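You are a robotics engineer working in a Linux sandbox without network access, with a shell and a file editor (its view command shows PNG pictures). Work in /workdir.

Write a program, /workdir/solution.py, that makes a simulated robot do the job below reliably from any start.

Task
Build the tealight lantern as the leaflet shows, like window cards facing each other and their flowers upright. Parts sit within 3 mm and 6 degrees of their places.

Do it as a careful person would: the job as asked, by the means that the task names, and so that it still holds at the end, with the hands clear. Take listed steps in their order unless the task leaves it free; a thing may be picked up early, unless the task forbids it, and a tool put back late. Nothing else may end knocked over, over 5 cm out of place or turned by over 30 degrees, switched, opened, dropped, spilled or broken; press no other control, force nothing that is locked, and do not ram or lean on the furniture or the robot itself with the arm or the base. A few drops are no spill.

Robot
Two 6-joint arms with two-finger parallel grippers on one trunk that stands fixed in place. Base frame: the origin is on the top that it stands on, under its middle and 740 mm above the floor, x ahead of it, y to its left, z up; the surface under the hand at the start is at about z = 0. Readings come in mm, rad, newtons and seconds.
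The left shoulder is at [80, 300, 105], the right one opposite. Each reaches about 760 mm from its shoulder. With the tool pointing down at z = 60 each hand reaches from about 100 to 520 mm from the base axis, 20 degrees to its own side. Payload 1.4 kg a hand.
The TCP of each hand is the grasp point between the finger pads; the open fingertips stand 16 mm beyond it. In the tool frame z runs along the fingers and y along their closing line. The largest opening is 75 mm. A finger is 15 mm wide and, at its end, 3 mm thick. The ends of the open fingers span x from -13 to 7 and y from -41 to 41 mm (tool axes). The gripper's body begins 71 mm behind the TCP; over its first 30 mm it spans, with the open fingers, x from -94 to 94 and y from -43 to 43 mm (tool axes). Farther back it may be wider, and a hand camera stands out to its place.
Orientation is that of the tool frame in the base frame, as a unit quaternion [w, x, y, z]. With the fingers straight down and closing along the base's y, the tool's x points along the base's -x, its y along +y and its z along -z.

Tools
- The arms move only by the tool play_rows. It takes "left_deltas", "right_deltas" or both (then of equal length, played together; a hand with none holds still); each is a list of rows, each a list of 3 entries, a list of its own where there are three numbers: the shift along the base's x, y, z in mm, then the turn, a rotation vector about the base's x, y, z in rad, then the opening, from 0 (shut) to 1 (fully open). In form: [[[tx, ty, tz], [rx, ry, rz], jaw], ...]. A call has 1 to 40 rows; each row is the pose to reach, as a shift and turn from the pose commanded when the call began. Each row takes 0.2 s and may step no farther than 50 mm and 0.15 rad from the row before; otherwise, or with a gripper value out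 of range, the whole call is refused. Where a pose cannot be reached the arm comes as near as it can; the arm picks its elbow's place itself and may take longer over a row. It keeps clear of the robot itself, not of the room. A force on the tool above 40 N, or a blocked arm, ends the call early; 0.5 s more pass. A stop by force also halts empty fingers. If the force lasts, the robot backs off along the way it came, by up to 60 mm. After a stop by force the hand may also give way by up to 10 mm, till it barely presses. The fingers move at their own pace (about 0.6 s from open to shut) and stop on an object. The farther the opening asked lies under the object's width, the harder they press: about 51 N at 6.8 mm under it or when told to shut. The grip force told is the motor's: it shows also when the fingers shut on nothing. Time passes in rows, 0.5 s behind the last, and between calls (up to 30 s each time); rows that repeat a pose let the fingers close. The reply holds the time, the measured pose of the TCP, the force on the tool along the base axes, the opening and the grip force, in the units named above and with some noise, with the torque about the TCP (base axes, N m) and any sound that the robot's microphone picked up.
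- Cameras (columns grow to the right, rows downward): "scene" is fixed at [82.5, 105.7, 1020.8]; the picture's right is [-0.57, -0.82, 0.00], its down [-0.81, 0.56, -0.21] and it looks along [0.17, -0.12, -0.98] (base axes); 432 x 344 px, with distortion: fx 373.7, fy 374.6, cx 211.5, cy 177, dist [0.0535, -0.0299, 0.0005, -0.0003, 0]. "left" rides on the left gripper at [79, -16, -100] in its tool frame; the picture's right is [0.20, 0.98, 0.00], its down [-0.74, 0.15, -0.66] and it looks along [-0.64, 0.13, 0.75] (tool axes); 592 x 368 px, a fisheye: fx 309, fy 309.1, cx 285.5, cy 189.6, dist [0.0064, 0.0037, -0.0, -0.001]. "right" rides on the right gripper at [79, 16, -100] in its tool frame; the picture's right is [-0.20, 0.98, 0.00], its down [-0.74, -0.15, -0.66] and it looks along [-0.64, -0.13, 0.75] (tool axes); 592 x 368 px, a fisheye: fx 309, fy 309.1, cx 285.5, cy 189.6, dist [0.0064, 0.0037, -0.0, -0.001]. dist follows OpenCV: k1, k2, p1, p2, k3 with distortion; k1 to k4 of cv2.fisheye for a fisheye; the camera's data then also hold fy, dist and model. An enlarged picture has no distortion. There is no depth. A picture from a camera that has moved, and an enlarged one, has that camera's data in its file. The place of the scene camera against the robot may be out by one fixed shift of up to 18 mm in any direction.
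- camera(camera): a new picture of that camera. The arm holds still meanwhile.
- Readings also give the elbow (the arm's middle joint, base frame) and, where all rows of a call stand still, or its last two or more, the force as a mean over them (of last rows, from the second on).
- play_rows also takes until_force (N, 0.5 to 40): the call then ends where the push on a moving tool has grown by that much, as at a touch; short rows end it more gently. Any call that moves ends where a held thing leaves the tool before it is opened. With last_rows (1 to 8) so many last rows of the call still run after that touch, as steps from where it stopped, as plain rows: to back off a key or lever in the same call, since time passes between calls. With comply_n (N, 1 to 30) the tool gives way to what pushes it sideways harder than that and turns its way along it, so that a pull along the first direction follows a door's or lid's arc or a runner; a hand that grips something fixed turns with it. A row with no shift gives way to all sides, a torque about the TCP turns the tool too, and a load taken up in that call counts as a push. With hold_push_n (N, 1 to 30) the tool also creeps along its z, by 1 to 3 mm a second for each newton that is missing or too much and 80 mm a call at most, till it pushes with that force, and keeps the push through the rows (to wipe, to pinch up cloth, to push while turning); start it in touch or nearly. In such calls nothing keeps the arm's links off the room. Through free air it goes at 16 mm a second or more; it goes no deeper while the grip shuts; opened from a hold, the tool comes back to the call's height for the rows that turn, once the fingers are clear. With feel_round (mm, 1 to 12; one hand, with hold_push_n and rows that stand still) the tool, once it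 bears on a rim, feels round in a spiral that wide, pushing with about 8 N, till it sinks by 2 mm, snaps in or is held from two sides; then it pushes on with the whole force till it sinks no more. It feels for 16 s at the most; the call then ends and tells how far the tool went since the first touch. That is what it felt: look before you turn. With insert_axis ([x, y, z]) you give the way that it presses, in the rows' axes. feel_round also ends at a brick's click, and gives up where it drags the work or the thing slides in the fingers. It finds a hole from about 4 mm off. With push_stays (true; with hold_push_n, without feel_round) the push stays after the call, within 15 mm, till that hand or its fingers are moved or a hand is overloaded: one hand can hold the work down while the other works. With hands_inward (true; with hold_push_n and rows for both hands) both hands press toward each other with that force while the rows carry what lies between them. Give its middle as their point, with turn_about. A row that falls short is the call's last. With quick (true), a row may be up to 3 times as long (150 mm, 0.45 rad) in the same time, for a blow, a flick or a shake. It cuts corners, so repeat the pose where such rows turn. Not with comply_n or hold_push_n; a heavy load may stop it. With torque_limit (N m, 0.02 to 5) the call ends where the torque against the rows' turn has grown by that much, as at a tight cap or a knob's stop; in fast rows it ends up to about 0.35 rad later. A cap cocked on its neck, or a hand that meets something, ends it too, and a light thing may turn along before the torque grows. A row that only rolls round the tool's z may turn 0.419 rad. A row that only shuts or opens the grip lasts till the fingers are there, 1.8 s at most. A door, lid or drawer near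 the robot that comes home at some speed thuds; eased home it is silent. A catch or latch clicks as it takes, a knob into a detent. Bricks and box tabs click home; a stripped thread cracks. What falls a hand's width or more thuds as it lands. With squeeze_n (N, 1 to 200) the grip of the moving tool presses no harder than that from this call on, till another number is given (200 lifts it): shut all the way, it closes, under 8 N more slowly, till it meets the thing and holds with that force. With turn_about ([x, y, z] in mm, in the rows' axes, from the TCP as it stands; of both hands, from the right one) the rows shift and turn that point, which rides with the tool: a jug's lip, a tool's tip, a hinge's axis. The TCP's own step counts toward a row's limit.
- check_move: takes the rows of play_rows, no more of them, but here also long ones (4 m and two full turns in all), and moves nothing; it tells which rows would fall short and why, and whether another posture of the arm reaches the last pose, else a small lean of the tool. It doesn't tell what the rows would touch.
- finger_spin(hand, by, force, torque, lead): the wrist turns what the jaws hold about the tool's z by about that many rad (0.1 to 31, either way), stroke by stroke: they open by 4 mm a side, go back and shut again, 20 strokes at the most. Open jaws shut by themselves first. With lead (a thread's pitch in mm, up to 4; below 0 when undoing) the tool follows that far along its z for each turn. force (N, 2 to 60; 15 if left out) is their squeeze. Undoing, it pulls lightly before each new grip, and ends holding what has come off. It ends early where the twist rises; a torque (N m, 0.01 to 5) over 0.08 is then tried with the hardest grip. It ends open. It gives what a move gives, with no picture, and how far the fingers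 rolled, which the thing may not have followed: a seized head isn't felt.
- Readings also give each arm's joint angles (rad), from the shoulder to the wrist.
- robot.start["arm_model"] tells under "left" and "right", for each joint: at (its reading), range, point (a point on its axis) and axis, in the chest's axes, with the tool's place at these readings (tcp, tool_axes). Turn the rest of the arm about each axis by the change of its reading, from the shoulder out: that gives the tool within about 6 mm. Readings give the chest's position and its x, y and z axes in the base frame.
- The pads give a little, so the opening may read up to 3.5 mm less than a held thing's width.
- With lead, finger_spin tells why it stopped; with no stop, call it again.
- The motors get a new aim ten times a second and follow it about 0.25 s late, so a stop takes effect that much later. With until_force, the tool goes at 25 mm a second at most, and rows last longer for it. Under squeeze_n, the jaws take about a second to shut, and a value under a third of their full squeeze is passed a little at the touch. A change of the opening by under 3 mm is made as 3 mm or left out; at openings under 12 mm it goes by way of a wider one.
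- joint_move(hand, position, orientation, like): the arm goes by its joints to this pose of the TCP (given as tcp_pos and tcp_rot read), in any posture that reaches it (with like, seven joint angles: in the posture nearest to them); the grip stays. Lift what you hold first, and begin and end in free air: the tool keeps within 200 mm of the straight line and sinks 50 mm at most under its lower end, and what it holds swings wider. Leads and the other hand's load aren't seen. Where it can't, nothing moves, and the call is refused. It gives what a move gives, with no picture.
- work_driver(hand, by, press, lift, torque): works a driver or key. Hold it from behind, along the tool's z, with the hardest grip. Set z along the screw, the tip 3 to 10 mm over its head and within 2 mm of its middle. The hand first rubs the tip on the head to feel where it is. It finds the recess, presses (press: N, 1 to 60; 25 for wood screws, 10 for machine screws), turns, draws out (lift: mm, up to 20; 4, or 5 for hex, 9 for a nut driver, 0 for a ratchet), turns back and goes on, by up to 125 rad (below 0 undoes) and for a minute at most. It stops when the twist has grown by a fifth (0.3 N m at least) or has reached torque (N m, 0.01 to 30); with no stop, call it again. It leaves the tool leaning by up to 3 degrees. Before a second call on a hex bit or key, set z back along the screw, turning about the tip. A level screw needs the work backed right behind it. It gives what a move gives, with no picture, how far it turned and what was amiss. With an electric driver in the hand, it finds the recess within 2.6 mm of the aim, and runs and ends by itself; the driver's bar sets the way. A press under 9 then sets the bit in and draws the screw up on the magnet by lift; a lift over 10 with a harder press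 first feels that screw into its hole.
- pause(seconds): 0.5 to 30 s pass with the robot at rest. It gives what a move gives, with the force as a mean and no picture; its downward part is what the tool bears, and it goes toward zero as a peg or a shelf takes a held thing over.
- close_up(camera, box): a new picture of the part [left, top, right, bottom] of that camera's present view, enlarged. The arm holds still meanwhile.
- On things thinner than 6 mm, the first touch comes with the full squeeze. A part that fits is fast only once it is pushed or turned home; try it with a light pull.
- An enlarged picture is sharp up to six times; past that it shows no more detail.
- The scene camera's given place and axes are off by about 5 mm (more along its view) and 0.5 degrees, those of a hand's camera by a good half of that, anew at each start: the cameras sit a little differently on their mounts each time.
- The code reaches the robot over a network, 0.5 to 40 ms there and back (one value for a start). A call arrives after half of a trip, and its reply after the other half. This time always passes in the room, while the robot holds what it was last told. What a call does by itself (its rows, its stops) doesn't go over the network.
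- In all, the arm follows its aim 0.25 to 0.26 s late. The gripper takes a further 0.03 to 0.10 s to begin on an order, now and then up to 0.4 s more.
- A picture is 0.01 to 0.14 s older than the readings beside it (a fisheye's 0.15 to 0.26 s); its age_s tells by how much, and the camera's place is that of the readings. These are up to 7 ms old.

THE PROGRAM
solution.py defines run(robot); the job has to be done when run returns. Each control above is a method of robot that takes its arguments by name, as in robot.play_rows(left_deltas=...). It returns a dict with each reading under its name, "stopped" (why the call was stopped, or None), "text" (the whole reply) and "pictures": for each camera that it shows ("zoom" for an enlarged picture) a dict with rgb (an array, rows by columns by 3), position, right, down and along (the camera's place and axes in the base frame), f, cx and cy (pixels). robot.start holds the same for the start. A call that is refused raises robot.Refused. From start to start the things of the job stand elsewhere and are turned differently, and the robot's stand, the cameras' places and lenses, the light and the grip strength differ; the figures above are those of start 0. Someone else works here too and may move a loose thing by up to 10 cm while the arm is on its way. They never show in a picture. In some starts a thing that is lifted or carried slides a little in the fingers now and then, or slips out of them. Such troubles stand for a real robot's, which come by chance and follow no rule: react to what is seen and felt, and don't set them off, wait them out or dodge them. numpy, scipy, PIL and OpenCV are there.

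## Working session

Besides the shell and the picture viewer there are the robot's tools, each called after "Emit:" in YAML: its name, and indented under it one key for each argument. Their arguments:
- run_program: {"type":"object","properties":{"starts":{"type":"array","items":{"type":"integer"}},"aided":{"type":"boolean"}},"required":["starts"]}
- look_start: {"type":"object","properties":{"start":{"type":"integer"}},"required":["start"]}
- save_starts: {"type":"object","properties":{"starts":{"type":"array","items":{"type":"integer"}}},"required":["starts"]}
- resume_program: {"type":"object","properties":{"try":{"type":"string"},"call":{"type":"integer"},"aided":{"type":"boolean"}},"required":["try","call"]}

Start 0 reads:
clock: 0.0
left_tcp_pos: [397.4, 294.2, 116.9]
left_tcp_rot: [-0.002, -0.004, 1.0, -0.007]
left_wrist_force: [0.7, -0.8, -0.5]
left_ft_torque: [0.0, -0.02, 0.0]
left_opening: 75.0
left_grasp_force: 0.0
left_joint angles: [0.009, 0.431, 0.0, 1.332, 1.382, 1.557, 0.016]
left_elbow: [190.0, 298.9, 344.8]
right_tcp_pos: [397.5, -294.9, 124.8]
right_tcp_rot: [-0.005, 0.003, 1.0, 0.006]
right_wrist_force: [0.5, 0.0, -0.2]
right_ft_torque: [0.02, -0.05, 0.01]
right_opening: 75.0
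right_grasp_force: 0.0
right_joint angles: [0.009, 0.442, 0.0, 1.286, 1.424, 1.559, 0.012]
right_elbow: [192.9, -298.9, 344.0]
chest position: [-0.0, -0.0, 105.1]
chest axes: [[1.0, 0.0, 0.0], [0.0, 1.0, 0.0], [0.0, 0.0, 1.0]]
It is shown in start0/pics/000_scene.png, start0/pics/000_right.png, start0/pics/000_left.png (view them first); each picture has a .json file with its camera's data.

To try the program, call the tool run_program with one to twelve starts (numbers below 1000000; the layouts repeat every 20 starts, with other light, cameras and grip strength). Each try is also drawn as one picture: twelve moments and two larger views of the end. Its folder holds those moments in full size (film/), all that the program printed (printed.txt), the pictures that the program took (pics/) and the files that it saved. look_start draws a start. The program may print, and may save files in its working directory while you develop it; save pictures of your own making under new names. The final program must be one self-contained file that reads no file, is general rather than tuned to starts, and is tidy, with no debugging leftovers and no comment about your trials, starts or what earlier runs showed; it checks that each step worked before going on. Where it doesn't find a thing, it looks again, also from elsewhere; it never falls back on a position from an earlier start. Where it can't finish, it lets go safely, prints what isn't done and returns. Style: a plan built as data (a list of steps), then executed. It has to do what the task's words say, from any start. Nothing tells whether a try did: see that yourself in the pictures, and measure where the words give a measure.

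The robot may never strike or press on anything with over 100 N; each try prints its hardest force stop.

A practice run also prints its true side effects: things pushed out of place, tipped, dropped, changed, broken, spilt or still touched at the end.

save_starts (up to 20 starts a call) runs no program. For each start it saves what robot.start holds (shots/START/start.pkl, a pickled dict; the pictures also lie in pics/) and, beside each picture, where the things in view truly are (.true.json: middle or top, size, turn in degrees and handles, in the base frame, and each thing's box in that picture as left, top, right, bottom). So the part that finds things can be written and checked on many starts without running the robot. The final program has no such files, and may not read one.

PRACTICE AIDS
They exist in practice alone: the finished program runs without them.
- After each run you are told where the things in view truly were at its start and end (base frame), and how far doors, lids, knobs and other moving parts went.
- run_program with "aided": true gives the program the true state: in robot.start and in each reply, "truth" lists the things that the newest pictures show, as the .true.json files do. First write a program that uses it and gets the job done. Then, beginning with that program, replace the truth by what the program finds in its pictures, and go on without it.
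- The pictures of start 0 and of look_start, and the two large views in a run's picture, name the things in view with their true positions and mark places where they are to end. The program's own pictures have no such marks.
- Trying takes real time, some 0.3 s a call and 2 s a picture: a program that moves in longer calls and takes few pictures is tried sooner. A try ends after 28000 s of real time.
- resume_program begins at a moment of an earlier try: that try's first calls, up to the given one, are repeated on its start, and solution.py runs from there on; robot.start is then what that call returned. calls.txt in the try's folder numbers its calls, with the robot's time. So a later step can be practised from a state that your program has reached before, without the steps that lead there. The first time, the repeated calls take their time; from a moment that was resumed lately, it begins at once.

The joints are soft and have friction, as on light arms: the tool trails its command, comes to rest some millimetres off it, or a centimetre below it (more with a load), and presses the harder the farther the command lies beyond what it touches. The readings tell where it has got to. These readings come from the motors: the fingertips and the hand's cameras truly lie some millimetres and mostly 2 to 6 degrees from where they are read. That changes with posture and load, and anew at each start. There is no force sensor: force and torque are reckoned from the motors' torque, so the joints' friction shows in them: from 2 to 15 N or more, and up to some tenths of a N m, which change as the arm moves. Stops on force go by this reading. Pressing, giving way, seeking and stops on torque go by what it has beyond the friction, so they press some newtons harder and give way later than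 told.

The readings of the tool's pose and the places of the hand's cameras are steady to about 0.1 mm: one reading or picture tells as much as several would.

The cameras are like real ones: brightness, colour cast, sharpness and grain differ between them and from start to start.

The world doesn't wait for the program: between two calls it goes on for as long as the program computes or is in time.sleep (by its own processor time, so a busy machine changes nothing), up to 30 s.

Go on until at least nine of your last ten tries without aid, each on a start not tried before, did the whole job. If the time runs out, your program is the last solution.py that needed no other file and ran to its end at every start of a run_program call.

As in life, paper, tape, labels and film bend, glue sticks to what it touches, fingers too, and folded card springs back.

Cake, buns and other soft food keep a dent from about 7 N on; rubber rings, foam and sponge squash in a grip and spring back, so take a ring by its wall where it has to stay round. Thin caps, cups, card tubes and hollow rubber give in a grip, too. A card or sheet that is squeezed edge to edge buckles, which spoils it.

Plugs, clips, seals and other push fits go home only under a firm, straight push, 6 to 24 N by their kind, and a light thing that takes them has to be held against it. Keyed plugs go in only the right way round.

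```bash
cd /workdir; ls -laR . | head -50; cat start0/pics/*.json; nproc; free -g; python3 -V
```

```text
.:
total 16
drwxr-xr-x  4 agent agent 4096 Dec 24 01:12 .
drwxr-xr-x 22 root  root  4096 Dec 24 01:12 ..
drwxr-xr-x  2 agent agent 4096 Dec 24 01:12 pics
drwxr-xr-x  3 agent agent 4096 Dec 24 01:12 start0

./pics:
total 8
drwxr-xr-x 2 agent agent 4096 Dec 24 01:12 .
drwxr-xr-x 4 agent agent 4096 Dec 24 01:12 ..

./start0:
total 12
drwxr-xr-x 3 agent agent 4096 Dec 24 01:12 .
drwxr-xr-x 4 agent agent 4096 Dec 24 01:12 ..
drwxr-xr-x 2 agent agent 4096 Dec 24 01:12 pics

./start0/pics:
total 752
drwxr-xr-x 2 agent agent   4096 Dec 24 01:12 .
drwxr-xr-x 3 agent agent   4096 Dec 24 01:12 ..
-rw-r--r-- 1 agent agent    268 Jan  1  1970 000_left.json
-rw-r--r-- 1 agent agent 253951 Jan  1  1970 000_left.png
-rw-r--r-- 1 agent agent    268 Jan  1  1970 000_right.json
-rw-r--r-- 1 agent agent 245446 Jan  1  1970 000_right.png
-rw-r--r-- 1 agent agent    275 Jan  1  1970 000_scene.json
-rw-r--r-- 1 agent agent 246970 Jan  1  1970 000_scene.png
{"position": [319.1, 278.9, 218.2], "right": [-0.2103, 0.9776, -0.012], "down": [0.7398, 0.1672, 0.6517], "along": [0.6391, 0.1282, -0.7583], "f": 309.0, "cx": 285.5, "cy": 189.6, "fy": 309.1, "dist": [0.0064, 0.0037, -0.0, -0.001], "model": "fisheye", "age_s": 0.187}{"position": [319.9, -279.5, 225.6], "right": [0.207, 0.9783, 0.0103], "down": [0.745, -0.1644, 0.6465], "along": [0.6342, -0.1262, -0.7628], "f": 309.0, "cx": 285.5, "cy": 189.6, "fy": 309.1, "dist": [0.0064, 0.0037, -0.0, -0.001], "model": "fisheye", "age_s": 0.232}{"position": [82.5, 105.7, 1020.8], "right": [-0.5674, -0.8234, 0.0], "down": [-0.8055, 0.5551, -0.2074], "along": [0.1708, -0.1177, -0.9782], "f": 373.7, "cx": 211.5, "cy": 177.0, "fy": 374.6, "dist": [0.0535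, -0.0299, 0.0005, -0.0003, 0], "model": "radial", "age_s": 0.076}2
               total        used        free      shared  buff/cache   available
Mem:               3           0           3           0           0           3
Swap:              0           0           0
Python 3.13.15
```

View /workdir/start0/pics/000_scene.png

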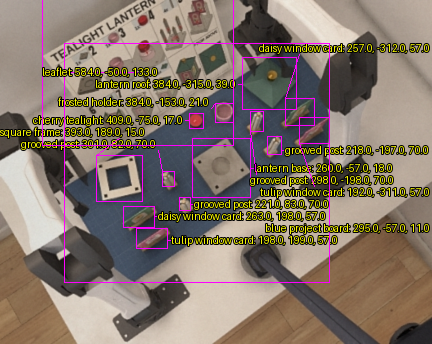

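View /workdir/start0/pics/000_right.png

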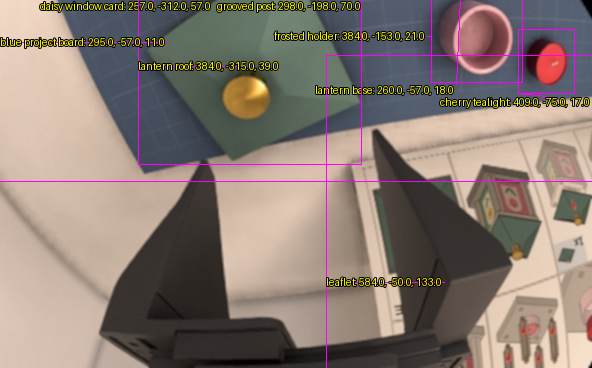

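View /workdir/start0/pics/000_left.png

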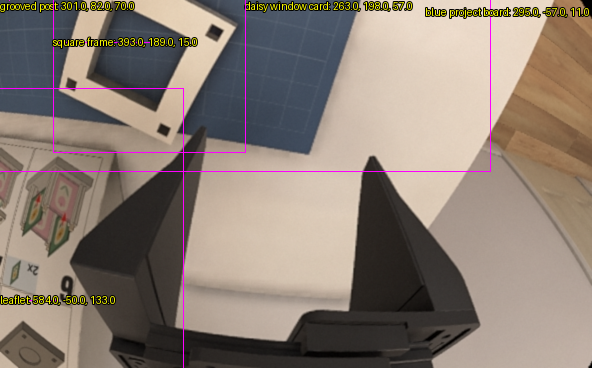

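Emit:
save_starts:
  starts: [0,1,2,3,4,5,6,7,8,9,10,11,12,13,14,15,16,17,18,19]

```text
shots/0: start.pkl, pics/000_scene.true.json, pics/000_right.true.json, pics/000_left.true.json
shots/1: start.pkl, pics/000_scene.true.json, pics/000_right.true.json, pics/000_left.true.json
shots/2: start.pkl, pics/000_scene.true.json, pics/000_right.true.json, pics/000_left.true.json
shots/3: start.pkl, pics/000_scene.true.json, pics/000_right.true.json, pics/000_left.true.json
shots/4: start.pkl, pics/000_scene.true.json, pics/000_right.true.json, pics/000_left.true.json
shots/5: start.pkl, pics/000_scene.true.json, pics/000_right.true.json, pics/000_left.true.json
shots/6: start.pkl, pics/000_scene.true.json, pics/000_right.true.json, pics/000_left.true.json
shots/7: start.pkl, pics/000_scene.true.json, pics/000_right.true.json, pics/000_left.true.json
shots/8: start.pkl, pics/000_scene.true.json, pics/000_right.true.json, pics/000_left.true.json
shots/9: start.pkl, pics/000_scene.true.json, pics/000_right.true.json, pics/000_left.true.json
shots/10: start.pkl, pics/000_scene.true.json, pics/000_right.true.json, pics/000_left.true.json
shots/11: start.pkl, pics/000_scene.true.json, pics/000_right.true.json, pics/000_left.true.json
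shots/12: start.pkl, pics/000_scene.true.json, pics/000_right.true.json, pics/000_left.true.json
shots/13: start.pkl, pics/000_scene.true.json, pics/000_right.true.json, pics/000_left.true.json
shots/14: start.pkl, pics/000_scene.true.json, pics/000_right.true.json, pics/000_left.true.json
shots/15: start.pkl, pics/000_scene.true.json, pics/000_right.true.json, pics/000_left.true.json
shots/16: start.pkl, pics/000_scene.true.json, pics/000_right.true.json, pics/000_left.true.json
shots/17: start.pkl, pics/000_scene.true.json, pics/000_right.true.json, pics/000_left.true.json
shots/18: start.pkl, pics/000_scene.true.json, pics/000_right.true.json, pics/000_left.true.json
shots/19: start.pkl, pics/000_scene.true.json, pics/000_right.true.json, pics/000_left.true.json
```

Emit:
look_start:
  start: 1

```text
clock: 0.0
left_tcp_pos: [397.9, 294.1, 133.1]
left_tcp_rot: [-0.001, -0.002, 1.0, -0.005]
left_wrist_force: [0.7, 0.5, -0.2]
left_ft_torque: [0.0, 0.01, 0.0]
left_opening: 74.9
left_grasp_force: 0.1
left_joint angles: [0.01, 0.436, 0.0, 1.258, 1.449, 1.56, 0.014]
left_elbow: [192.0, 298.9, 344.0]
right_tcp_pos: [397.7, -294.0, 125.5]
right_tcp_rot: [-0.004, 0.003, 1.0, 0.005]
right_wrist_force: [0.3, -0.4, -0.3]
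right_ft_torque: [0.0, -0.03, -0.02]
right_opening: 74.9
right_grasp_force: 0.0
right_joint angles: [0.01, 0.44, 0.0, 1.285, 1.426, 1.56, 0.016]
right_elbow: [192.0, -298.8, 344.1]
chest position: [-0.0, -0.2, 105.0]
chest axes: [[1.0, 0.0, 0.0], [0.0, 1.0, 0.0], [0.0, 0.0, 1.0]]
pictures: runs/002_start1/pics/000_scene.png, runs/002_start1/pics/000_right.png, runs/002_start1/pics/000_left.png
```

```bash
cd /workdir; ls -R shots/0; cat shots/0/pics/000_scene.true.json; echo; python3 -c "
import pickle
d=pickle.load(open('shots/0/start.pkl','rb'))
for k,v in d.items():
    if k=='pictures':
        for c,p in v.items(): print(c,{a:(b.shape if a=='rgb' else b) for a,b in p.items()})
    else: print(k,repr(v))
"; pip list 2>/dev/null
```

```text
shots/0:
pics
start.pkl

shots/0/pics:
000_left.json
000_left.png
000_left.true.json
000_right.json
000_right.png
000_right.true.json
000_scene.json
000_scene.png
000_scene.true.json
{"time_s": 0.0, "things": [{"name": "lantern base", "centre": [260.0, -57.0, 18.0], "size": [116.0, 116.0, 20.0], "yaw": -91.0, "tilt": 0, "foot_top_z": [8.0, 28.0], "box": [192, 138, 250, 197]}, {"name": "frosted holder", "centre": [384.0, -153.0, 21.0], "size": [50.0, 50.0, 26.0], "yaw": 116.0, "tilt": 0, "foot_top_z": [8.0, 34.0], "box": [215, 103, 233, 122]}, {"name": "cherry tealight", "centre": [409.0, -75.0, 17.0], "size": [38.0, 38.0, 17.0], "yaw": 95.0, "tilt": 0, "foot_top_z": [8.0, 25.0], "box": [189, 113, 203, 128]}, {"name": "grooved post", "centre": [221.0, 83.0, 70.0], "size": [16.0, 16.0, 120.0], "yaw": -91.0, "tilt": 0, "foot_top_z": [10.0, 130.0], "box": [179, 197, 190, 210]}, {"name": "grooved post", "centre": [301.0, 82.0, 70.0], "size": [16.0, 16.0, 120.0], "yaw": -91.0, "tilt": 0, "foot_top_z": [10.0, 130.0], "box": [162, 171, 174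, 186]}, {"name": "grooved post", "centre": [218.0, -197.0, 70.0], "size": [16.0, 16.0, 120.0], "yaw": -91.0, "tilt": 0, "foot_top_z": [10.0, 130.0], "box": [267, 136, 281, 154]}, {"name": "grooved post", "centre": [298.0, -198.0, 70.0], "size": [16.0, 16.0, 120.0], "yaw": -91.0, "tilt": 0, "foot_top_z": [10.0, 130.0], "box": [250, 111, 263, 131]}, {"name": "tulip window card", "centre": [198.0, 199.0, 57.0], "size": [75.0, 2.0, 94.0], "yaw": -91.0, "tilt": 1, "foot_top_z": [10.0, 104.0], "box": [136, 228, 167, 248]}, {"name": "tulip window card", "centre": [192.0, -311.0, 57.0], "size": [75.0, 2.0, 94.0], "yaw": -91.0, "tilt": 1, "foot_top_z": [10.0, 104.0], "box": [299, 117, 329, 143]}, {"name": "daisy window card", "centre": [263.0, 198.0, 57.0], "size": [75.0, 2.0, 94.0], "yaw": -91.0, "tilt": 1, "foot_top_z": [10.0, 104.0], "box": [123, 206, 154, 227]}, {"name": "daisy window card", "centre": [257.0, -312.0, 57.0], "size": [75.0, 2.0, 94.0], "yaw": -91.0, "tilt": 1, "foot_top_z": [10.0, 104.0], "box": [285, 98, 314, 125]}, {"name": "square frame", "centre": [393.0, 189.0, 15.0], "size": [104.0, 104.0, 13.0], "yaw": 68.0, "tilt": 0, "foot_top_z": [8.0, 21.0], "box": [96, 155, 142, 201]}, {"name": "lantern roof", "centre": [384.0, -315.0, 39.0], "size": [112.0, 112.0, 61.0], "yaw": -75.0, "tilt": 0, "foot_top_z": [8.0, 69.0], "box": [242, 57, 296, 109]}, {"name": "blue project board", "centre": [295.0, -57.0, 11.0], "size": [780.0, 320.0, 22.0], "yaw": -91.0, "tilt": 0, "foot_top_z": [0.0, 22.0], "box": [64, 43, 329, 282]}, {"name": "leaflet", "centre": [584.0, -50.0, 133.0], "size": [420.0, 193.0, 265.0], "yaw": -90.0, "tilt": 0, "foot_top_z": [0.0, 265.0], "box": [42, -2, 233, 145]}]}
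stopped None
text 'clock: 0.0\nleft_tcp_pos: [397.4, 294.2, 116.9]\nleft_tcp_rot: [-0.002, -0.004, 1.0, -0.007]\nleft_wrist_force: [0.7, -0.8, -0.5]\nleft_ft_torque: [0.0, -0.02, 0.0]\nleft_opening: 75.0\nleft_grasp_force: 0.0\nleft_joint angles: [0.009, 0.431, 0.0, 1.332, 1.382, 1.557, 0.016]\nleft_elbow: [190.0, 298.9, 344.8]\nright_tcp_pos: [397.5, -294.9, 124.8]\nright_tcp_rot: [-0.005, 0.003, 1.0, 0.006]\nright_wrist_force: [0.5, 0.0, -0.2]\nright_ft_torque: [0.02, -0.05, 0.01]\nright_opening: 75.0\nright_grasp_force: 0.0\nright_joint angles: [0.009, 0.442, 0.0, 1.286, 1.424, 1.559, 0.012]\nright_elbow: [192.9, -298.9, 344.0]\nchest position: [-0.0, -0.0, 105.1]\nchest axes: [[1.0, 0.0, 0.0], [0.0, 1.0, 0.0], [0.0, 0.0, 1.0]]'
clock 0.0
left_tcp_pos [397.4, 294.2, 116.9]
left_tcp_rot [-0.002, -0.004, 1.0, -0.007]
left_wrist_force [0.7, -0.8, -0.5]
left_ft_torque [0.0, -0.02, 0.0]
left_opening 75.0
left_grasp_force 0.0
left_joint angles [0.009, 0.431, 0.0, 1.332, 1.382, 1.557, 0.016]
left_elbow [190.0, 298.9, 344.8]
right_tcp_pos [397.5, -294.9, 124.8]
right_tcp_rot [-0.005, 0.003, 1.0, 0.006]
right_wrist_force [0.5, 0.0, -0.2]
right_ft_torque [0.02, -0.05, 0.01]
right_opening 75.0
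right_grasp_force 0.0
right_joint angles [0.009, 0.442, 0.0, 1.286, 1.424, 1.559, 0.012]
right_elbow [192.9, -298.9, 344.0]
chest position [-0.0, -0.0, 105.1]
chest axes [[1.0, 0.0, 0.0], [0.0, 1.0, 0.0], [0.0, 0.0, 1.0]]
scene {'position': array([  82.5,  105.7, 1020.8]), 'right': array([-0.5674, -0.8234,  0.    ]), 'down': array([-0.8055,  0.5551, -0.2074]), 'along': array([ 0.1708, -0.1177, -0.9782]), 'f': 373.7, 'cx': 211.5, 'cy': 177.0, 'fy': 374.6, 'dist': array([ 0.0535, -0.0299,  0.0005, -0.0003,  0.    ]), 'model': 'radial', 'age_s': 0.076, 'rgb': (344, 432, 3)}
right {'position': array([ 319.9, -279.5,  225.6]), 'right': array([0.207 , 0.9783, 0.0103]), 'down': array([ 0.745 , -0.1644,  0.6465]), 'along': array([ 0.6342, -0.1262, -0.7628]), 'f': 309.0, 'cx': 285.5, 'cy': 189.6, 'fy': 309.1, 'dist': array([ 0.0064,  0.0037, -0.    , -0.001 ]), 'model': 'fisheye', 'age_s': 0.232, 'rgb': (368, 592, 3)}
left {'position': array([319.1, 278.9, 218.2]), 'right': array([-0.2103,  0.9776, -0.012 ]), 'down': array([0.7398, 0.1672, 0.6517]), 'along': array([ 0.6391,  0.1282, -0.7583]), 'f': 309.0, 'cx': 285.5, 'cy': 189.6, 'fy': 309.1, 'dist': array([ 0.0064,  0.0037, -0.    , -0.001 ]), 'model': 'fisheye', 'age_s': 0.187, 'rgb': (368, 592, 3)}
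arm_model {'left': {'at': [0.00855, 0.43057, 0.0, 1.33099, 1.38248, 1.55683, 0.01553], 'range': [[-2.58309, 3.01942], [-1.53589, 2.05949], [0.0, 0.0], [0.03491, 3.05433], [-1.53589, 1.53589], [0.03491, 3.10669], [-2.05949, 2.05949]], 'point': [[60.0, 300.0, -40.9], [80.0, 299.8, 0.0], [80.0, 299.8, 0.0], [190.2, 298.9, 239.9], [442.1, 296.7, 252.4], [481.4, 296.4, 178.3], [441.8, 296.3, 143.1]], 'axis': [[0.0, 0.0, -1.0], [0.0085, 1.0, 0.0], [0.0, 0.0, 0.0], [0.0085, 1.0, 0.0], [0.0085, 1.0, 0.0], [1.0, -0.0085, -0.0025], [0.0026, 0.0139, 0.9999]], 'slides': [False, False, False, False, False, False, False], 'tcp': [397.5, 294.1, 12.2], 'tool_axes': [[-1.0, -0.0071, 0.0027], [-0.0071, 0.9999, -0.0138], [-0.0026, -0.0139, -0.9999]]}, 'right': {'at': [0.00803, 0.44104, 0.0, 1.28648, 1.42384, 1.55875, 0.01239], 'range': [[-2.58309, 3.01942], [-1.53589, 2.05949], [0.0, 0.0], [0.03491, 3.05433], [-1.53589, 1.53589], [0.03491, 3.10669], [-2.05949, 2.05949]], 'point': [[60.0, -300.0, -40.9], [80.0, -299.8, 0.0], [80.0, -299.8, 0.0], [192.7, -298.9, 238.8], [444.0, -296.9, 259.8], [482.8, -296.6, 185.4], [443.0, -296.5, 150.5]], 'axis': [[0.0, 0.0, 1.0], [-0.008, 1.0, 0.0], [0.0, 0.0, 0.0], [-0.008, 1.0, 0.0], [-0.008, 1.0, 0.0], [-0.9999, -0.008, 0.0098], [-0.0099, 0.0119, -0.9999]], 'slides': [False, False, False, False, False, False, False], 'tcp': [397.7, -294.8, 20.0], 'tool_axes': [[-0.9999, 0.0044, 0.0099], [0.0045, 0.9999, 0.0119], [-0.0099, 0.0119, -0.9999]]}}
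```

View /workdir/runs/002_start1/pics/000_scene.png

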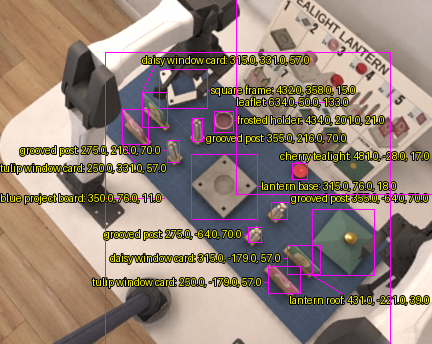

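```bash
cd /workdir; python3 -c "
import pickle,json,numpy as np,cv2,scipy
print(cv2.__version__,np.__version__,scipy.__version__)
ims=[]
for s in range(20):
    d=pickle.load(open(f'shots/{s}/start.pkl','rb'))
    t=json.load(open(f'shots/{s}/pics/000_scene.true.json'))['things']
    p=d['pictures']['scene']
    print('==',s,p['position'],p['along'],p['f'],p['rgb'].shape,d['left_tcp_pos'],d['right_tcp_pos'],d['chest position'])
    for x in t: print('   ',x['name'],x['centre'],x['size'],x['yaw'],x['tilt'])
    ims.append(p['rgb'])
for k in range(2):
    a=ims[k*10:k*10+10]+[ims[0]*0]*2
    cv2.imwrite(f'pics/all{k}.png',np.vstack([np.hstack(a[i*4:i*4+4]) for i in range(3)])[:,:,::-1])
"
```

```text
4.12.0 2.3.5 1.16.1
== 0 [  82.5  105.7 1020.8] [ 0.1708 -0.1177 -0.9782] 373.7 (344, 432, 3) [397.4, 294.2, 116.9] [397.5, -294.9, 124.8] [-0.0, -0.0, 105.1]
    lantern base [260.0, -57.0, 18.0] [116.0, 116.0, 20.0] -91.0 0
    frosted holder [384.0, -153.0, 21.0] [50.0, 50.0, 26.0] 116.0 0
    cherry tealight [409.0, -75.0, 17.0] [38.0, 38.0, 17.0] 95.0 0
    grooved post [221.0, 83.0, 70.0] [16.0, 16.0, 120.0] -91.0 0
    grooved post [301.0, 82.0, 70.0] [16.0, 16.0, 120.0] -91.0 0
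    grooved post [218.0, -197.0, 70.0] [16.0, 16.0, 120.0] -91.0 0
    grooved post [298.0, -198.0, 70.0] [16.0, 16.0, 120.0] -91.0 0
    tulip window card [198.0, 199.0, 57.0] [75.0, 2.0, 94.0] -91.0 1
    tulip window card [192.0, -311.0, 57.0] [75.0, 2.0, 94.0] -91.0 1
    daisy window card [263.0, 198.0, 57.0] [75.0, 2.0, 94.0] -91.0 1
    daisy window card [257.0, -312.0, 57.0] [75.0, 2.0, 94.0] -91.0 1
    square frame [393.0, 189.0, 15.0] [104.0, 104.0, 13.0] 68.0 0
    lantern roof [384.0, -315.0, 39.0] [112.0, 112.0, 61.0] -75.0 0
    blue project board [295.0, -57.0, 11.0] [780.0, 320.0, 22.0] -91.0 0
    leaflet [584.0, -50.0, 133.0] [420.0, 193.0, 265.0] -90.0 0
== 1 [ 112.1  -98.  1015.4] [ 0.1995  0.2065 -0.9579] 409.4 (344, 432, 3) [397.9, 294.1, 133.1] [397.7, -294.0, 125.5] [-0.0, -0.2, 105.0]
    lantern base [315.0, 76.0, 18.0] [116.0, 116.0, 20.0] -90.0 0
    frosted holder [434.0, 201.0, 21.0] [50.0, 50.0, 26.0] -126.0 0
    cherry tealight [481.0, -28.0, 17.0] [38.0, 38.0, 17.0] -32.0 0
    grooved post [275.0, 216.0, 70.0] [16.0, 16.0, 120.0] -90.0 0
    grooved post [355.0, 216.0, 70.0] [16.0, 16.0, 120.0] -90.0 0
    grooved post [275.0, -64.0, 70.0] [16.0, 16.0, 120.0] -90.0 0
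    grooved post [355.0, -64.0, 70.0] [16.0, 16.0, 120.0] -90.0 0
    tulip window card [250.0, 331.0, 57.0] [75.0, 2.0, 94.0] -90.0 1
    tulip window card [250.0, -179.0, 57.0] [75.0, 2.0, 94.0] -90.0 1
    daisy window card [315.0, 331.0, 57.0] [75.0, 2.0, 94.0] -90.0 1
    daisy window card [315.0, -179.0, 57.0] [75.0, 2.0, 94.0] -90.0 1
    square frame [432.0, 358.0, 15.0] [104.0, 104.0, 13.0] -117.0 0
    lantern roof [431.0, -221.0, 39.0] [112.0, 112.0, 61.0] 5.0 0
    blue project board [350.0, 76.0, 11.0] [780.0, 320.0, 22.0] -90.0 0
    leaflet [634.0, 50.0, 133.0] [420.0, 193.0, 265.0] -90.0 0
== 2 [ 99.6 217.6 964.7] [ 0.2055 -0.2595 -0.9436] 390.5 (344, 432, 3) [397.1, 294.3, 117.0] [397.8, -293.9, 124.9] [-0.0, 0.0, 104.8]
    lantern base [326.0, -50.0, 18.0] [116.0, 116.0, 20.0] -90.0 0
    frosted holder [470.0, -22.0, 21.0] [50.0, 50.0, 26.0] 165.0 0
    cherry tealight [489.0, 71.0, 17.0] [38.0, 38.0, 17.0] 40.0 0
    grooved post [286.0, 90.0, 70.0] [16.0, 16.0, 120.0] -90.0 0
    grooved post [366.0, 90.0, 70.0] [16.0, 16.0, 120.0] -90.0 0
    grooved post [286.0, -190.0, 70.0] [16.0, 16.0, 120.0] -90.0 0
    grooved post [366.0, -190.0, 70.0] [16.0, 16.0, 120.0] -90.0 0
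    tulip window card [262.0, 205.0, 57.0] [75.0, 2.0, 94.0] -90.0 1
    tulip window card [262.0, -305.0, 57.0] [75.0, 2.0, 94.0] -90.0 1
    daisy window card [327.0, 205.0, 57.0] [75.0, 2.0, 94.0] -90.0 1
    daisy window card [327.0, -305.0, 57.0] [75.0, 2.0, 94.0] -90.0 1
    square frame [428.0, 201.0, 15.0] [104.0, 104.0, 13.0] -79.0 0
    lantern roof [456.0, -275.0, 39.0] [112.0, 112.0, 61.0] -90.0 0
    blue project board [361.0, -50.0, 11.0] [780.0, 320.0, 22.0] -90.0 0
    leaflet [634.0, -50.0, 133.0] [420.0, 193.0, 265.0] -90.0 0
== 3 [  5.5 831.7 393.6] [ 0.2781 -0.8966 -0.3445] 462.9 (344, 432, 3) [397.7, 294.2, 111.9] [397.7, -293.5, 124.2] [-0.1, 0.0, 105.1]
    lantern base [270.0, 75.0, 18.0] [116.0, 116.0, 20.0] -90.0 0
    frosted holder [392.0, 27.0, 21.0] [50.0, 50.0, 26.0] 157.0 0
    cherry tealight [381.0, -57.0, 17.0] [38.0, 38.0, 17.0] 2.0 0
    grooved post [231.0, 215.0, 70.0] [16.0, 16.0, 120.0] -90.0 0
    grooved post [311.0, 214.0, 70.0] [16.0, 16.0, 120.0] -90.0 0
    grooved post [308.0, -66.0, 70.0] [16.0, 16.0, 120.0] -90.0 0
    tulip window card [207.0, 330.0, 57.0] [75.0, 2.0, 94.0] -90.0 1
    tulip window card [203.0, -180.0, 57.0] [75.0, 2.0, 94.0] -90.0 1
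    daisy window card [272.0, 330.0, 57.0] [75.0, 2.0, 94.0] -90.0 1
    daisy window card [268.0, -180.0, 57.0] [75.0, 2.0, 94.0] -90.0 1
    square frame [353.0, 297.0, 15.0] [104.0, 104.0, 13.0] 9.0 0
    lantern roof [388.0, -233.0, 39.0] [112.0, 112.0, 61.0] 59.0 0
    blue project board [305.0, 74.0, 11.0] [780.0, 320.0, 22.0] -90.0 0
    leaflet [584.0, 50.0, 133.0] [420.0, 193.0, 265.0] -90.0 0
== 4 [-92.2 -77.1 983. ] [ 0.3859  0.1945 -0.9018] 458.3 (344, 432, 3) [397.8, 294.9, 117.7] [397.6, -294.7, 125.3] [-0.1, -0.0, 105.0]
    lantern base [261.0, 39.0, 18.0] [116.0, 116.0, 20.0] -90.0 0
    frosted holder [404.0, 121.0, 21.0] [50.0, 50.0, 26.0] 66.0 0
    cherry tealight [380.0, 3.0, 17.0] [38.0, 38.0, 17.0] 150.0 0
    grooved post [222.0, 179.0, 70.0] [16.0, 16.0, 120.0] -90.0 0
    grooved post [302.0, 178.0, 70.0] [16.0, 16.0, 120.0] -90.0 0
    grooved post [220.0, -101.0, 70.0] [16.0, 16.0, 120.0] -90.0 0
    grooved post [300.0, -102.0, 70.0] [16.0, 16.0, 120.0] -90.0 0
    tulip window card [198.0, 294.0, 57.0] [75.0, 2.0, 94.0] -90.0 1
    tulip window card [196.0, -216.0, 57.0] [75.0, 2.0, 94.0] -90.0 1
    daisy window card [263.0, 294.0, 57.0] [75.0, 2.0, 94.0] -90.0 1
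    daisy window card [261.0, -216.0, 57.0] [75.0, 2.0, 94.0] -90.0 1
    square frame [380.0, 281.0, 15.0] [104.0, 104.0, 13.0] 47.0 0
    lantern roof [370.0, -253.0, 39.0] [112.0, 112.0, 61.0] 40.0 0
    leaflet [579.0, 130.0, 133.0] [420.0, 193.0, 265.0] -90.0 0
    blue project board [296.0, 38.0, 11.0] [780.0, 320.0, 22.0] -90.0 0
== 5 [-321.9  552.1  459.2] [ 0.7158 -0.6127 -0.3351] 462.9 (344, 432, 3) [393.2, 294.1, 120.5] [397.3, -293.6, 124.9] [0.1, -0.1, 104.9]
    lantern base [315.0, -58.0, 18.0] [116.0, 116.0, 20.0] -89.0 0
    frosted holder [415.0, 69.0, 21.0] [50.0, 50.0, 26.0] -111.0 0
    cherry tealight [462.0, -169.0, 17.0] [38.0, 38.0, 17.0] 160.0 0
    grooved post [274.0, 82.0, 70.0] [16.0, 16.0, 120.0] -89.0 0
    grooved post [354.0, 83.0, 70.0] [16.0, 16.0, 120.0] -89.0 0
    grooved post [277.0, -198.0, 70.0] [16.0, 16.0, 120.0] -89.0 0
    grooved post [357.0, -197.0, 70.0] [16.0, 16.0, 120.0] -89.0 0
    tulip window card [248.0, 197.0, 57.0] [75.0, 2.0, 94.0] -89.0 1
    tulip window card [254.0, -313.0, 57.0] [75.0, 2.0, 94.0] -89.0 1
    daisy window card [313.0, 197.0, 57.0] [75.0, 2.0, 94.0] -89.0 1
    daisy window card [319.0, -313.0, 57.0] [75.0, 2.0, 94.0] -89.0 1
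    square frame [429.0, 259.0, 15.0] [104.0, 104.0, 13.0] -152.0 0
    lantern roof [442.0, -343.0, 39.0] [112.0, 112.0, 61.0] -21.0 0
    blue project board [350.0, -57.0, 11.0] [780.0, 320.0, 22.0] -89.0 0
    leaflet [634.0, 0.0, 133.0] [420.0, 193.0, 265.0] -90.0 0
== 6 [  72.   -73.  1045.8] [ 0.2536  0.172  -0.9519] 437.5 (344, 432, 3) [397.9, 294.7, 117.0] [398.4, -294.5, 124.4] [-0.0, 0.0, 105.0]
    lantern base [316.0, 54.0, 18.0] [116.0, 116.0, 20.0] -91.0 0
    frosted holder [482.0, 137.0, 21.0] [50.0, 50.0, 26.0] 77.0 0
    cherry tealight [345.0, 147.0, 17.0] [38.0, 38.0, 17.0] 80.0 0
    grooved post [278.0, 195.0, 70.0] [16.0, 16.0, 120.0] -91.0 0
    grooved post [358.0, 193.0, 70.0] [16.0, 16.0, 120.0] -91.0 0
    grooved post [273.0, -85.0, 70.0] [16.0, 16.0, 120.0] -91.0 0
    grooved post [353.0, -87.0, 70.0] [16.0, 16.0, 120.0] -91.0 0
    tulip window card [256.0, 310.0, 57.0] [75.0, 2.0, 94.0] -91.0 1
    tulip window card [247.0, -200.0, 57.0] [75.0, 2.0, 94.0] -91.0 1
    daisy window card [321.0, 309.0, 57.0] [75.0, 2.0, 94.0] -91.0 1
    daisy window card [312.0, -201.0, 57.0] [75.0, 2.0, 94.0] -91.0 1
    square frame [431.0, 370.0, 15.0] [104.0, 104.0, 13.0] -107.0 0
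    lantern roof [437.0, -279.0, 39.0] [112.0, 112.0, 61.0] -178.0 0
    blue project board [351.0, 53.0, 11.0] [780.0, 320.0, 22.0] -91.0 0
    leaflet [633.0, 101.0, 133.0] [420.0, 193.0, 265.0] -89.0 0
== 7 [-126.8  686.1 1147.6] [ 0.3506 -0.5026 -0.7902] 462.9 (344, 432, 3) [397.8, 294.0, 119.8] [398.0, -293.9, 125.9] [-0.1, -0.1, 105.0]
    lantern base [314.0, 21.0, 18.0] [116.0, 116.0, 20.0] -89.0 0
    frosted holder [427.0, 0.0, 21.0] [50.0, 50.0, 26.0] 94.0 0
    cherry tealight [370.0, 219.0, 17.0] [38.0, 38.0, 17.0] 165.0 0
    grooved post [272.0, 160.0, 70.0] [16.0, 16.0, 120.0] -89.0 0
    grooved post [352.0, 162.0, 70.0] [16.0, 16.0, 120.0] -89.0 0
    grooved post [276.0, -120.0, 70.0] [16.0, 16.0, 120.0] -89.0 0
    grooved post [356.0, -118.0, 70.0] [16.0, 16.0, 120.0] -89.0 0
    tulip window card [245.0, 275.0, 57.0] [75.0, 2.0, 94.0] -89.0 1
    tulip window card [254.0, -235.0, 57.0] [75.0, 2.0, 94.0] -89.0 1
    daisy window card [310.0, 276.0, 57.0] [75.0, 2.0, 94.0] -89.0 1
    daisy window card [319.0, -234.0, 57.0] [75.0, 2.0, 94.0] -89.0 1
    square frame [489.0, 325.0, 15.0] [104.0, 104.0, 13.0] -60.0 0
    lantern roof [450.0, -275.0, 39.0] [112.0, 112.0, 61.0] -113.0 0
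    blue project board [349.0, 22.0, 11.0] [780.0, 320.0, 22.0] -89.0 0
    leaflet [634.0, 0.0, 133.0] [420.0, 193.0, 265.0] -90.0 0
== 8 [-471.4 1373.4  662.5] [ 0.4622 -0.8278 -0.3181] 462.9 (344, 432, 3) [397.0, 294.3, 130.0] [399.0, -294.9, 127.3] [0.2, 0.2, 105.1]
    lantern base [264.0, 42.0, 18.0] [116.0, 116.0, 20.0] -92.0 0
    frosted holder [400.0, 151.0, 21.0] [50.0, 50.0, 26.0] 163.0 0
    cherry tealight [386.0, 79.0, 17.0] [38.0, 38.0, 17.0] 167.0 0
    grooved post [228.0, 184.0, 70.0] [16.0, 16.0, 120.0] -92.0 0
    grooved post [308.0, 181.0, 70.0] [16.0, 16.0, 120.0] -92.0 0
    grooved post [219.0, -96.0, 70.0] [16.0, 16.0, 120.0] -92.0 0
    grooved post [299.0, -99.0, 70.0] [16.0, 16.0, 120.0] -92.0 0
    tulip window card [208.0, 299.0, 57.0] [75.0, 2.0, 94.0] -92.0 1
    tulip window card [191.0, -210.0, 57.0] [75.0, 2.0, 94.0] -92.0 1
    daisy window card [273.0, 297.0, 57.0] [75.0, 2.0, 94.0] -92.0 1
    daisy window card [256.0, -213.0, 57.0] [75.0, 2.0, 94.0] -92.0 1
    square frame [401.0, 293.0, 15.0] [104.0, 104.0, 13.0] -80.0 0
    lantern roof [375.0, -280.0, 39.0] [112.0, 112.0, 61.0] -117.0 0
    blue project board [299.0, 41.0, 11.0] [780.0, 320.0, 22.0] -92.0 0
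    leaflet [584.0, 50.0, 133.0] [420.0, 193.0, 265.0] -90.0 0
    black project board [479.0, 50.0, -216.0] [780.0, 320.0, 8.0] -90.0 0
== 9 [  66.7   -3.6 1024.1] [ 1.774e-01 -4.000e-04 -9.841e-01] 441.9 (344, 432, 3) [397.6, 294.2, 106.7] [398.2, -294.0, 124.9] [0.2, 0.0, 105.0]
    lantern base [266.0, -37.0, 18.0] [116.0, 116.0, 20.0] -90.0 0
    frosted holder [407.0, -36.0, 21.0] [50.0, 50.0, 26.0] 54.0 0
    cherry tealight [432.0, -120.0, 17.0] [38.0, 38.0, 17.0] -132.0 0
    grooved post [225.0, 103.0, 70.0] [16.0, 16.0, 120.0] -90.0 0
    grooved post [305.0, 104.0, 70.0] [16.0, 16.0, 120.0] -90.0 0
    grooved post [227.0, -177.0, 70.0] [16.0, 16.0, 120.0] -90.0 0
    grooved post [307.0, -176.0, 70.0] [16.0, 16.0, 120.0] -90.0 0
    tulip window card [200.0, 218.0, 57.0] [75.0, 2.0, 94.0] -90.0 1
    tulip window card [204.0, -292.0, 57.0] [75.0, 2.0, 94.0] -90.0 1
    daisy window card [265.0, 218.0, 57.0] [75.0, 2.0, 94.0] -90.0 1
    daisy window card [269.0, -292.0, 57.0] [75.0, 2.0, 94.0] -90.0 1
    square frame [371.0, 291.0, 15.0] [104.0, 104.0, 13.0] 169.0 0
    lantern roof [359.0, -279.0, 39.0] [112.0, 112.0, 61.0] -102.0 0
    blue project board [301.0, -36.0, 11.0] [780.0, 320.0, 22.0] -90.0 0
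    leaflet [584.0, -50.0, 133.0] [420.0, 193.0, 265.0] -90.0 0
== 10 [ 20.3 874.7 430.2] [ 0.3417 -0.8583 -0.3828] 444.4 (344, 432, 3) [397.1, 294.1, 128.6] [397.5, -293.9, 128.1] [0.0, -0.0, 105.1]
    lantern base [312.0, 110.0, 18.0] [116.0, 116.0, 20.0] -89.0 0
    frosted holder [461.0, 218.0, 21.0] [50.0, 50.0, 26.0] 109.0 0
    cherry tealight [478.0, 113.0, 17.0] [38.0, 38.0, 17.0] 58.0 0
    grooved post [270.0, 249.0, 70.0] [16.0, 16.0, 120.0] -89.0 0
    grooved post [350.0, 251.0, 70.0] [16.0, 16.0, 120.0] -89.0 0
    grooved post [274.0, -31.0, 70.0] [16.0, 16.0, 120.0] -89.0 0
    grooved post [354.0, -29.0, 70.0] [16.0, 16.0, 120.0] -89.0 0
    tulip window card [243.0, 364.0, 57.0] [75.0, 2.0, 94.0] -89.0 1
    tulip window card [252.0, -146.0, 57.0] [75.0, 2.0, 94.0] -89.0 1
    daisy window card [308.0, 365.0, 57.0] [75.0, 2.0, 94.0] -89.0 1
    daisy window card [317.0, -145.0, 57.0] [75.0, 2.0, 94.0] -89.0 1
    square frame [507.0, 403.0, 14.0] [104.0, 104.0, 13.0] 9.0 7
    lantern roof [436.0, -219.0, 39.0] [112.0, 112.0, 61.0] 3.0 0
    blue project board [347.0, 111.0, 11.0] [780.0, 320.0, 22.0] -89.0 0
    leaflet [633.0, 106.0, 133.0] [420.0, 193.0, 265.0] -89.0 0
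== 11 [ 129.8 -233.   947.3] [ 0.1636  0.3496 -0.9225] 440.2 (344, 432, 3) [398.2, 293.9, 130.5] [397.2, -294.5, 124.6] [-0.2, 0.1, 104.9]
    lantern base [313.0, 100.0, 18.0] [116.0, 116.0, 20.0] -92.0 0
    frosted holder [467.0, -29.0, 21.0] [50.0, 50.0, 26.0] -165.0 0
    cherry tealight [462.0, 77.0, 17.0] [38.0, 38.0, 17.0] -10.0 0
    grooved post [277.0, 242.0, 70.0] [16.0, 16.0, 120.0] -92.0 0
    grooved post [357.0, 239.0, 70.0] [16.0, 16.0, 120.0] -92.0 0
    grooved post [269.0, -38.0, 70.0] [16.0, 16.0, 120.0] -92.0 0
    grooved post [349.0, -41.0, 70.0] [16.0, 16.0, 120.0] -92.0 0
    tulip window card [256.0, 357.0, 57.0] [75.0, 2.0, 94.0] -92.0 1
    tulip window card [241.0, -153.0, 57.0] [75.0, 2.0, 94.0] -92.0 1
    daisy window card [321.0, 355.0, 57.0] [75.0, 2.0, 94.0] -92.0 1
    daisy window card [306.0, -155.0, 57.0] [75.0, 2.0, 94.0] -92.0 1
    square frame [407.0, 336.0, 15.0] [104.0, 104.0, 13.0] 109.0 0
    lantern roof [424.0, -189.0, 39.0] [112.0, 112.0, 61.0] -98.0 0
    blue project board [348.0, 99.0, 11.0] [780.0, 320.0, 22.0] -92.0 0
    leaflet [635.0, 49.0, 133.0] [420.0, 193.0, 265.0] -90.0 0
== 12 [-1153.9  1547.1   516.7] [ 0.6819 -0.7136 -0.1606] 462.9 (344, 432, 3) [398.6, 294.0, 117.4] [397.9, -294.6, 124.9] [-0.0, -0.0, 105.1]
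    lantern base [268.0, 47.0, 18.0] [116.0, 116.0, 20.0] -90.0 0
    frosted holder [416.0, 54.0, 21.0] [50.0, 50.0, 26.0] -81.0 0
    cherry tealight [390.0, -77.0, 17.0] [38.0, 38.0, 17.0] 58.0 0
    grooved post [309.0, 187.0, 70.0] [16.0, 16.0, 120.0] -90.0 0
    grooved post [228.0, -93.0, 70.0] [16.0, 16.0, 120.0] -90.0 0
    grooved post [308.0, -93.0, 70.0] [16.0, 16.0, 120.0] -90.0 0
    tulip window card [205.0, 302.0, 57.0] [75.0, 2.0, 94.0] -90.0 1
    tulip window card [203.0, -208.0, 57.0] [75.0, 2.0, 94.0] -90.0 1
    daisy window card [270.0, 302.0, 57.0] [75.0, 2.0, 94.0] -90.0 1
    daisy window card [268.0, -208.0, 57.0] [75.0, 2.0, 94.0] -90.0 1
    square frame [399.0, 271.0, 15.0] [104.0, 104.0, 13.0] -90.0 0
    lantern roof [391.0, -246.0, 39.0] [112.0, 112.0, 61.0] -3.0 0
    blue project board [303.0, 47.0, 11.0] [780.0, 320.0, 22.0] -90.0 0
    leaflet [580.0, 48.0, 133.0] [420.0, 193.0, 265.0] -90.0 0Traceback (most recent call last):
  File "<string>", line 10, in <module>
    for x in t: print('   ',x['name'],x['centre'],x['size'],x['yaw'],x['tilt'])
                                                  ~^^^^^^^^
KeyError: 'size'
```

View /workdir/pics/all0.png

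```text
The path /workdir/pics/all0.png does not exist. Please provide a valid path.
```

View /workdir/pics/all1.png

```text
The path /workdir/pics/all1.png does not exist. Please provide a valid path.
```

```bash
cd /workdir; python3 -c "
import pickle,json,numpy as np,cv2,scipy
ims=[]
for s in range(20):
    d=pickle.load(open(f'shots/{s}/start.pkl','rb'))
    t=json.load(open(f'shots/{s}/pics/000_scene.true.json'))['things']
    p=d['pictures']['scene']
    if s>=12:
      print('==',s,p['position'],p['along'],p['f'],p['rgb'].shape)
      for x in t:
        if 'post' in x['name'] or 'card' in x['name']: continue
        print('   ',x['name'],x.get('centre'),x.get('yaw'),x.get('tilt'), x if 'size' not in x else '')
    ims.append(p['rgb'])
for k in range(2):
    a=ims[k*10:k*10+10]+[ims[0]*0]*2
    cv2.imwrite(f'pics/all{k}.png',np.vstack([np.hstack(a[i*4:i*4+4]) for i in range(3)])[:,:,::-1])
"
```

```text
== 12 [-1153.9  1547.1   516.7] [ 0.6819 -0.7136 -0.1606] 462.9 (344, 432, 3)
    lantern base [268.0, 47.0, 18.0] -90.0 0 
    frosted holder [416.0, 54.0, 21.0] -81.0 0 
    cherry tealight [390.0, -77.0, 17.0] 58.0 0 
    square frame [399.0, 271.0, 15.0] -90.0 0 
    lantern roof [391.0, -246.0, 39.0] -3.0 0 
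    blue project board [303.0, 47.0, 11.0] -90.0 0 
    leaflet [580.0, 48.0, 133.0] -90.0 0 
    giftbox left inner wall [134.0, 240.0, -146.0] None None {'name': 'giftbox left inner wall', 'centre': [134.0, 240.0, -146.0], 'handles': [[134.0, 256.0, -146.0]], 'moves': 'turns', 'axis': [1.0, 0.0, 0.0], 'pivot': [134.0, 218.0, -146.0], 'now': -0.0, 'shut_open': [90.0, 0.0], 'box': [196, 254, 212, 261]}
    matchbox [119.0, 335.0, -139.0] 0.0 0 
== 13 [-294.7  579.3  405.7] [ 0.6931 -0.6709 -0.2636] 462.9 (344, 432, 3)
    lantern base [309.0, -96.0, 18.0] -90.0 0 
    frosted holder [416.0, -55.0, 21.0] 177.0 0 
    cherry tealight [418.0, -201.0, 17.0] 157.0 0 
    square frame [444.0, 186.0, 15.0] 72.0 0 
    lantern roof [480.0, -401.0, 39.0] 33.0 0 
    blue project board [344.0, -96.0, 11.0] -90.0 0 
    leaflet [625.0, -30.0, 133.0] -90.0 0 
== 14 [  75.6   30.2 1035.6] [ 0.2242 -0.0317 -0.974 ] 427.4 (344, 432, 3)
    lantern base [307.0, -49.0, 18.0] -91.0 0 
    frosted holder [474.0, 65.0, 21.0] -126.0 0 
    cherry tealight [481.0, -65.0, 17.0] 83.0 0 
    square frame [419.0, 261.0, 15.0] 73.0 0 
    lantern roof [405.0, -336.0, 39.0] -55.0 0 
    blue project board [342.0, -49.0, 11.0] -91.0 0 
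    leaflet [634.0, -50.0, 133.0] -90.0 0 
== 15 [-143.   153.2 1345.4] [ 0.3106 -0.136  -0.9408] 462.9 (344, 432, 3)
    lantern base [274.0, -44.0, 18.0] -90.0 0 
    frosted holder [411.0, -36.0, 21.0] 98.0 0 
    cherry tealight [386.0, -227.0, 17.0] 111.0 0 
    square frame [403.0, 181.0, 15.0] -90.0 0 
    lantern roof [391.0, -366.0, 39.0] -134.0 0 
    blue project board [309.0, -44.0, 11.0] -90.0 0 
    leaflet [584.0, -50.0, 133.0] -90.0 0 
== 16 [  60.2   15.6 1031.8] [ 0.2215  0.0459 -0.9741] 441.3 (344, 432, 3)
    lantern base [272.0, 46.0, 18.0] -90.0 0 
    frosted holder [384.0, 44.0, 21.0] 18.0 0 
    cherry tealight [367.0, -62.0, 17.0] 54.0 0 
    square frame [390.0, 292.0, 15.0] -117.0 0 
    lantern roof [386.0, -254.0, 39.0] 109.0 0 
    blue project board [307.0, 46.0, 11.0] -90.0 0 
    leaflet [584.0, 58.0, 133.0] -91.0 0 
== 17 [ -36.8 -106.9 1057.5] [ 0.318   0.1855 -0.9298] 442.0 (344, 432, 3)
    lantern base [261.0, 35.0, 18.0] -89.0 0 
    frosted holder [371.0, -148.0, 21.0] 36.0 0 
    cherry tealight [373.0, -26.0, 17.0] 129.0 0 
    square frame [382.0, 366.0, 15.0] -37.0 0 
    lantern roof [425.0, -278.0, 39.0] -109.0 0 
    leaflet [577.0, 126.0, 133.0] -90.0 0 
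    blue project board [296.0, 35.0, 11.0] -89.0 0 
== 18 [-114.6  -68.5  986.9] [ 0.4018  0.1059 -0.9096] 462.9 (344, 432, 3)
    lantern base [260.0, -33.0, 18.0] -89.0 0 
    frosted holder [425.0, 104.0, 21.0] 82.0 0 
    cherry tealight [410.0, -177.0, 17.0] -163.0 0 
    square frame [404.0, 276.0, 15.0] -115.0 0 
    lantern roof [361.0, -297.0, 39.0] -30.0 0 
    blue project board [295.0, -32.0, 11.0] -89.0 0 
    leaflet [579.0, -36.0, 133.0] -90.0 0 
== 19 [-749.7 1028.6  863.4] [ 0.6455 -0.6337 -0.4264] 462.9 (344, 432, 3)
    lantern base [310.0, -66.0, 18.0] -90.0 0 
    frosted holder [464.0, 25.0, 21.0] -84.0 0 
    cherry tealight [481.0, -77.0, 17.0] -116.0 0 
    square frame [404.0, 256.0, 15.0] 176.0 0 
    lantern roof [440.0, -380.0, 39.0] -45.0 0 
    blue project board [345.0, -66.0, 11.0] -90.0 0 
    leaflet [636.0, -98.0, 133.0] -89.0 0 
```

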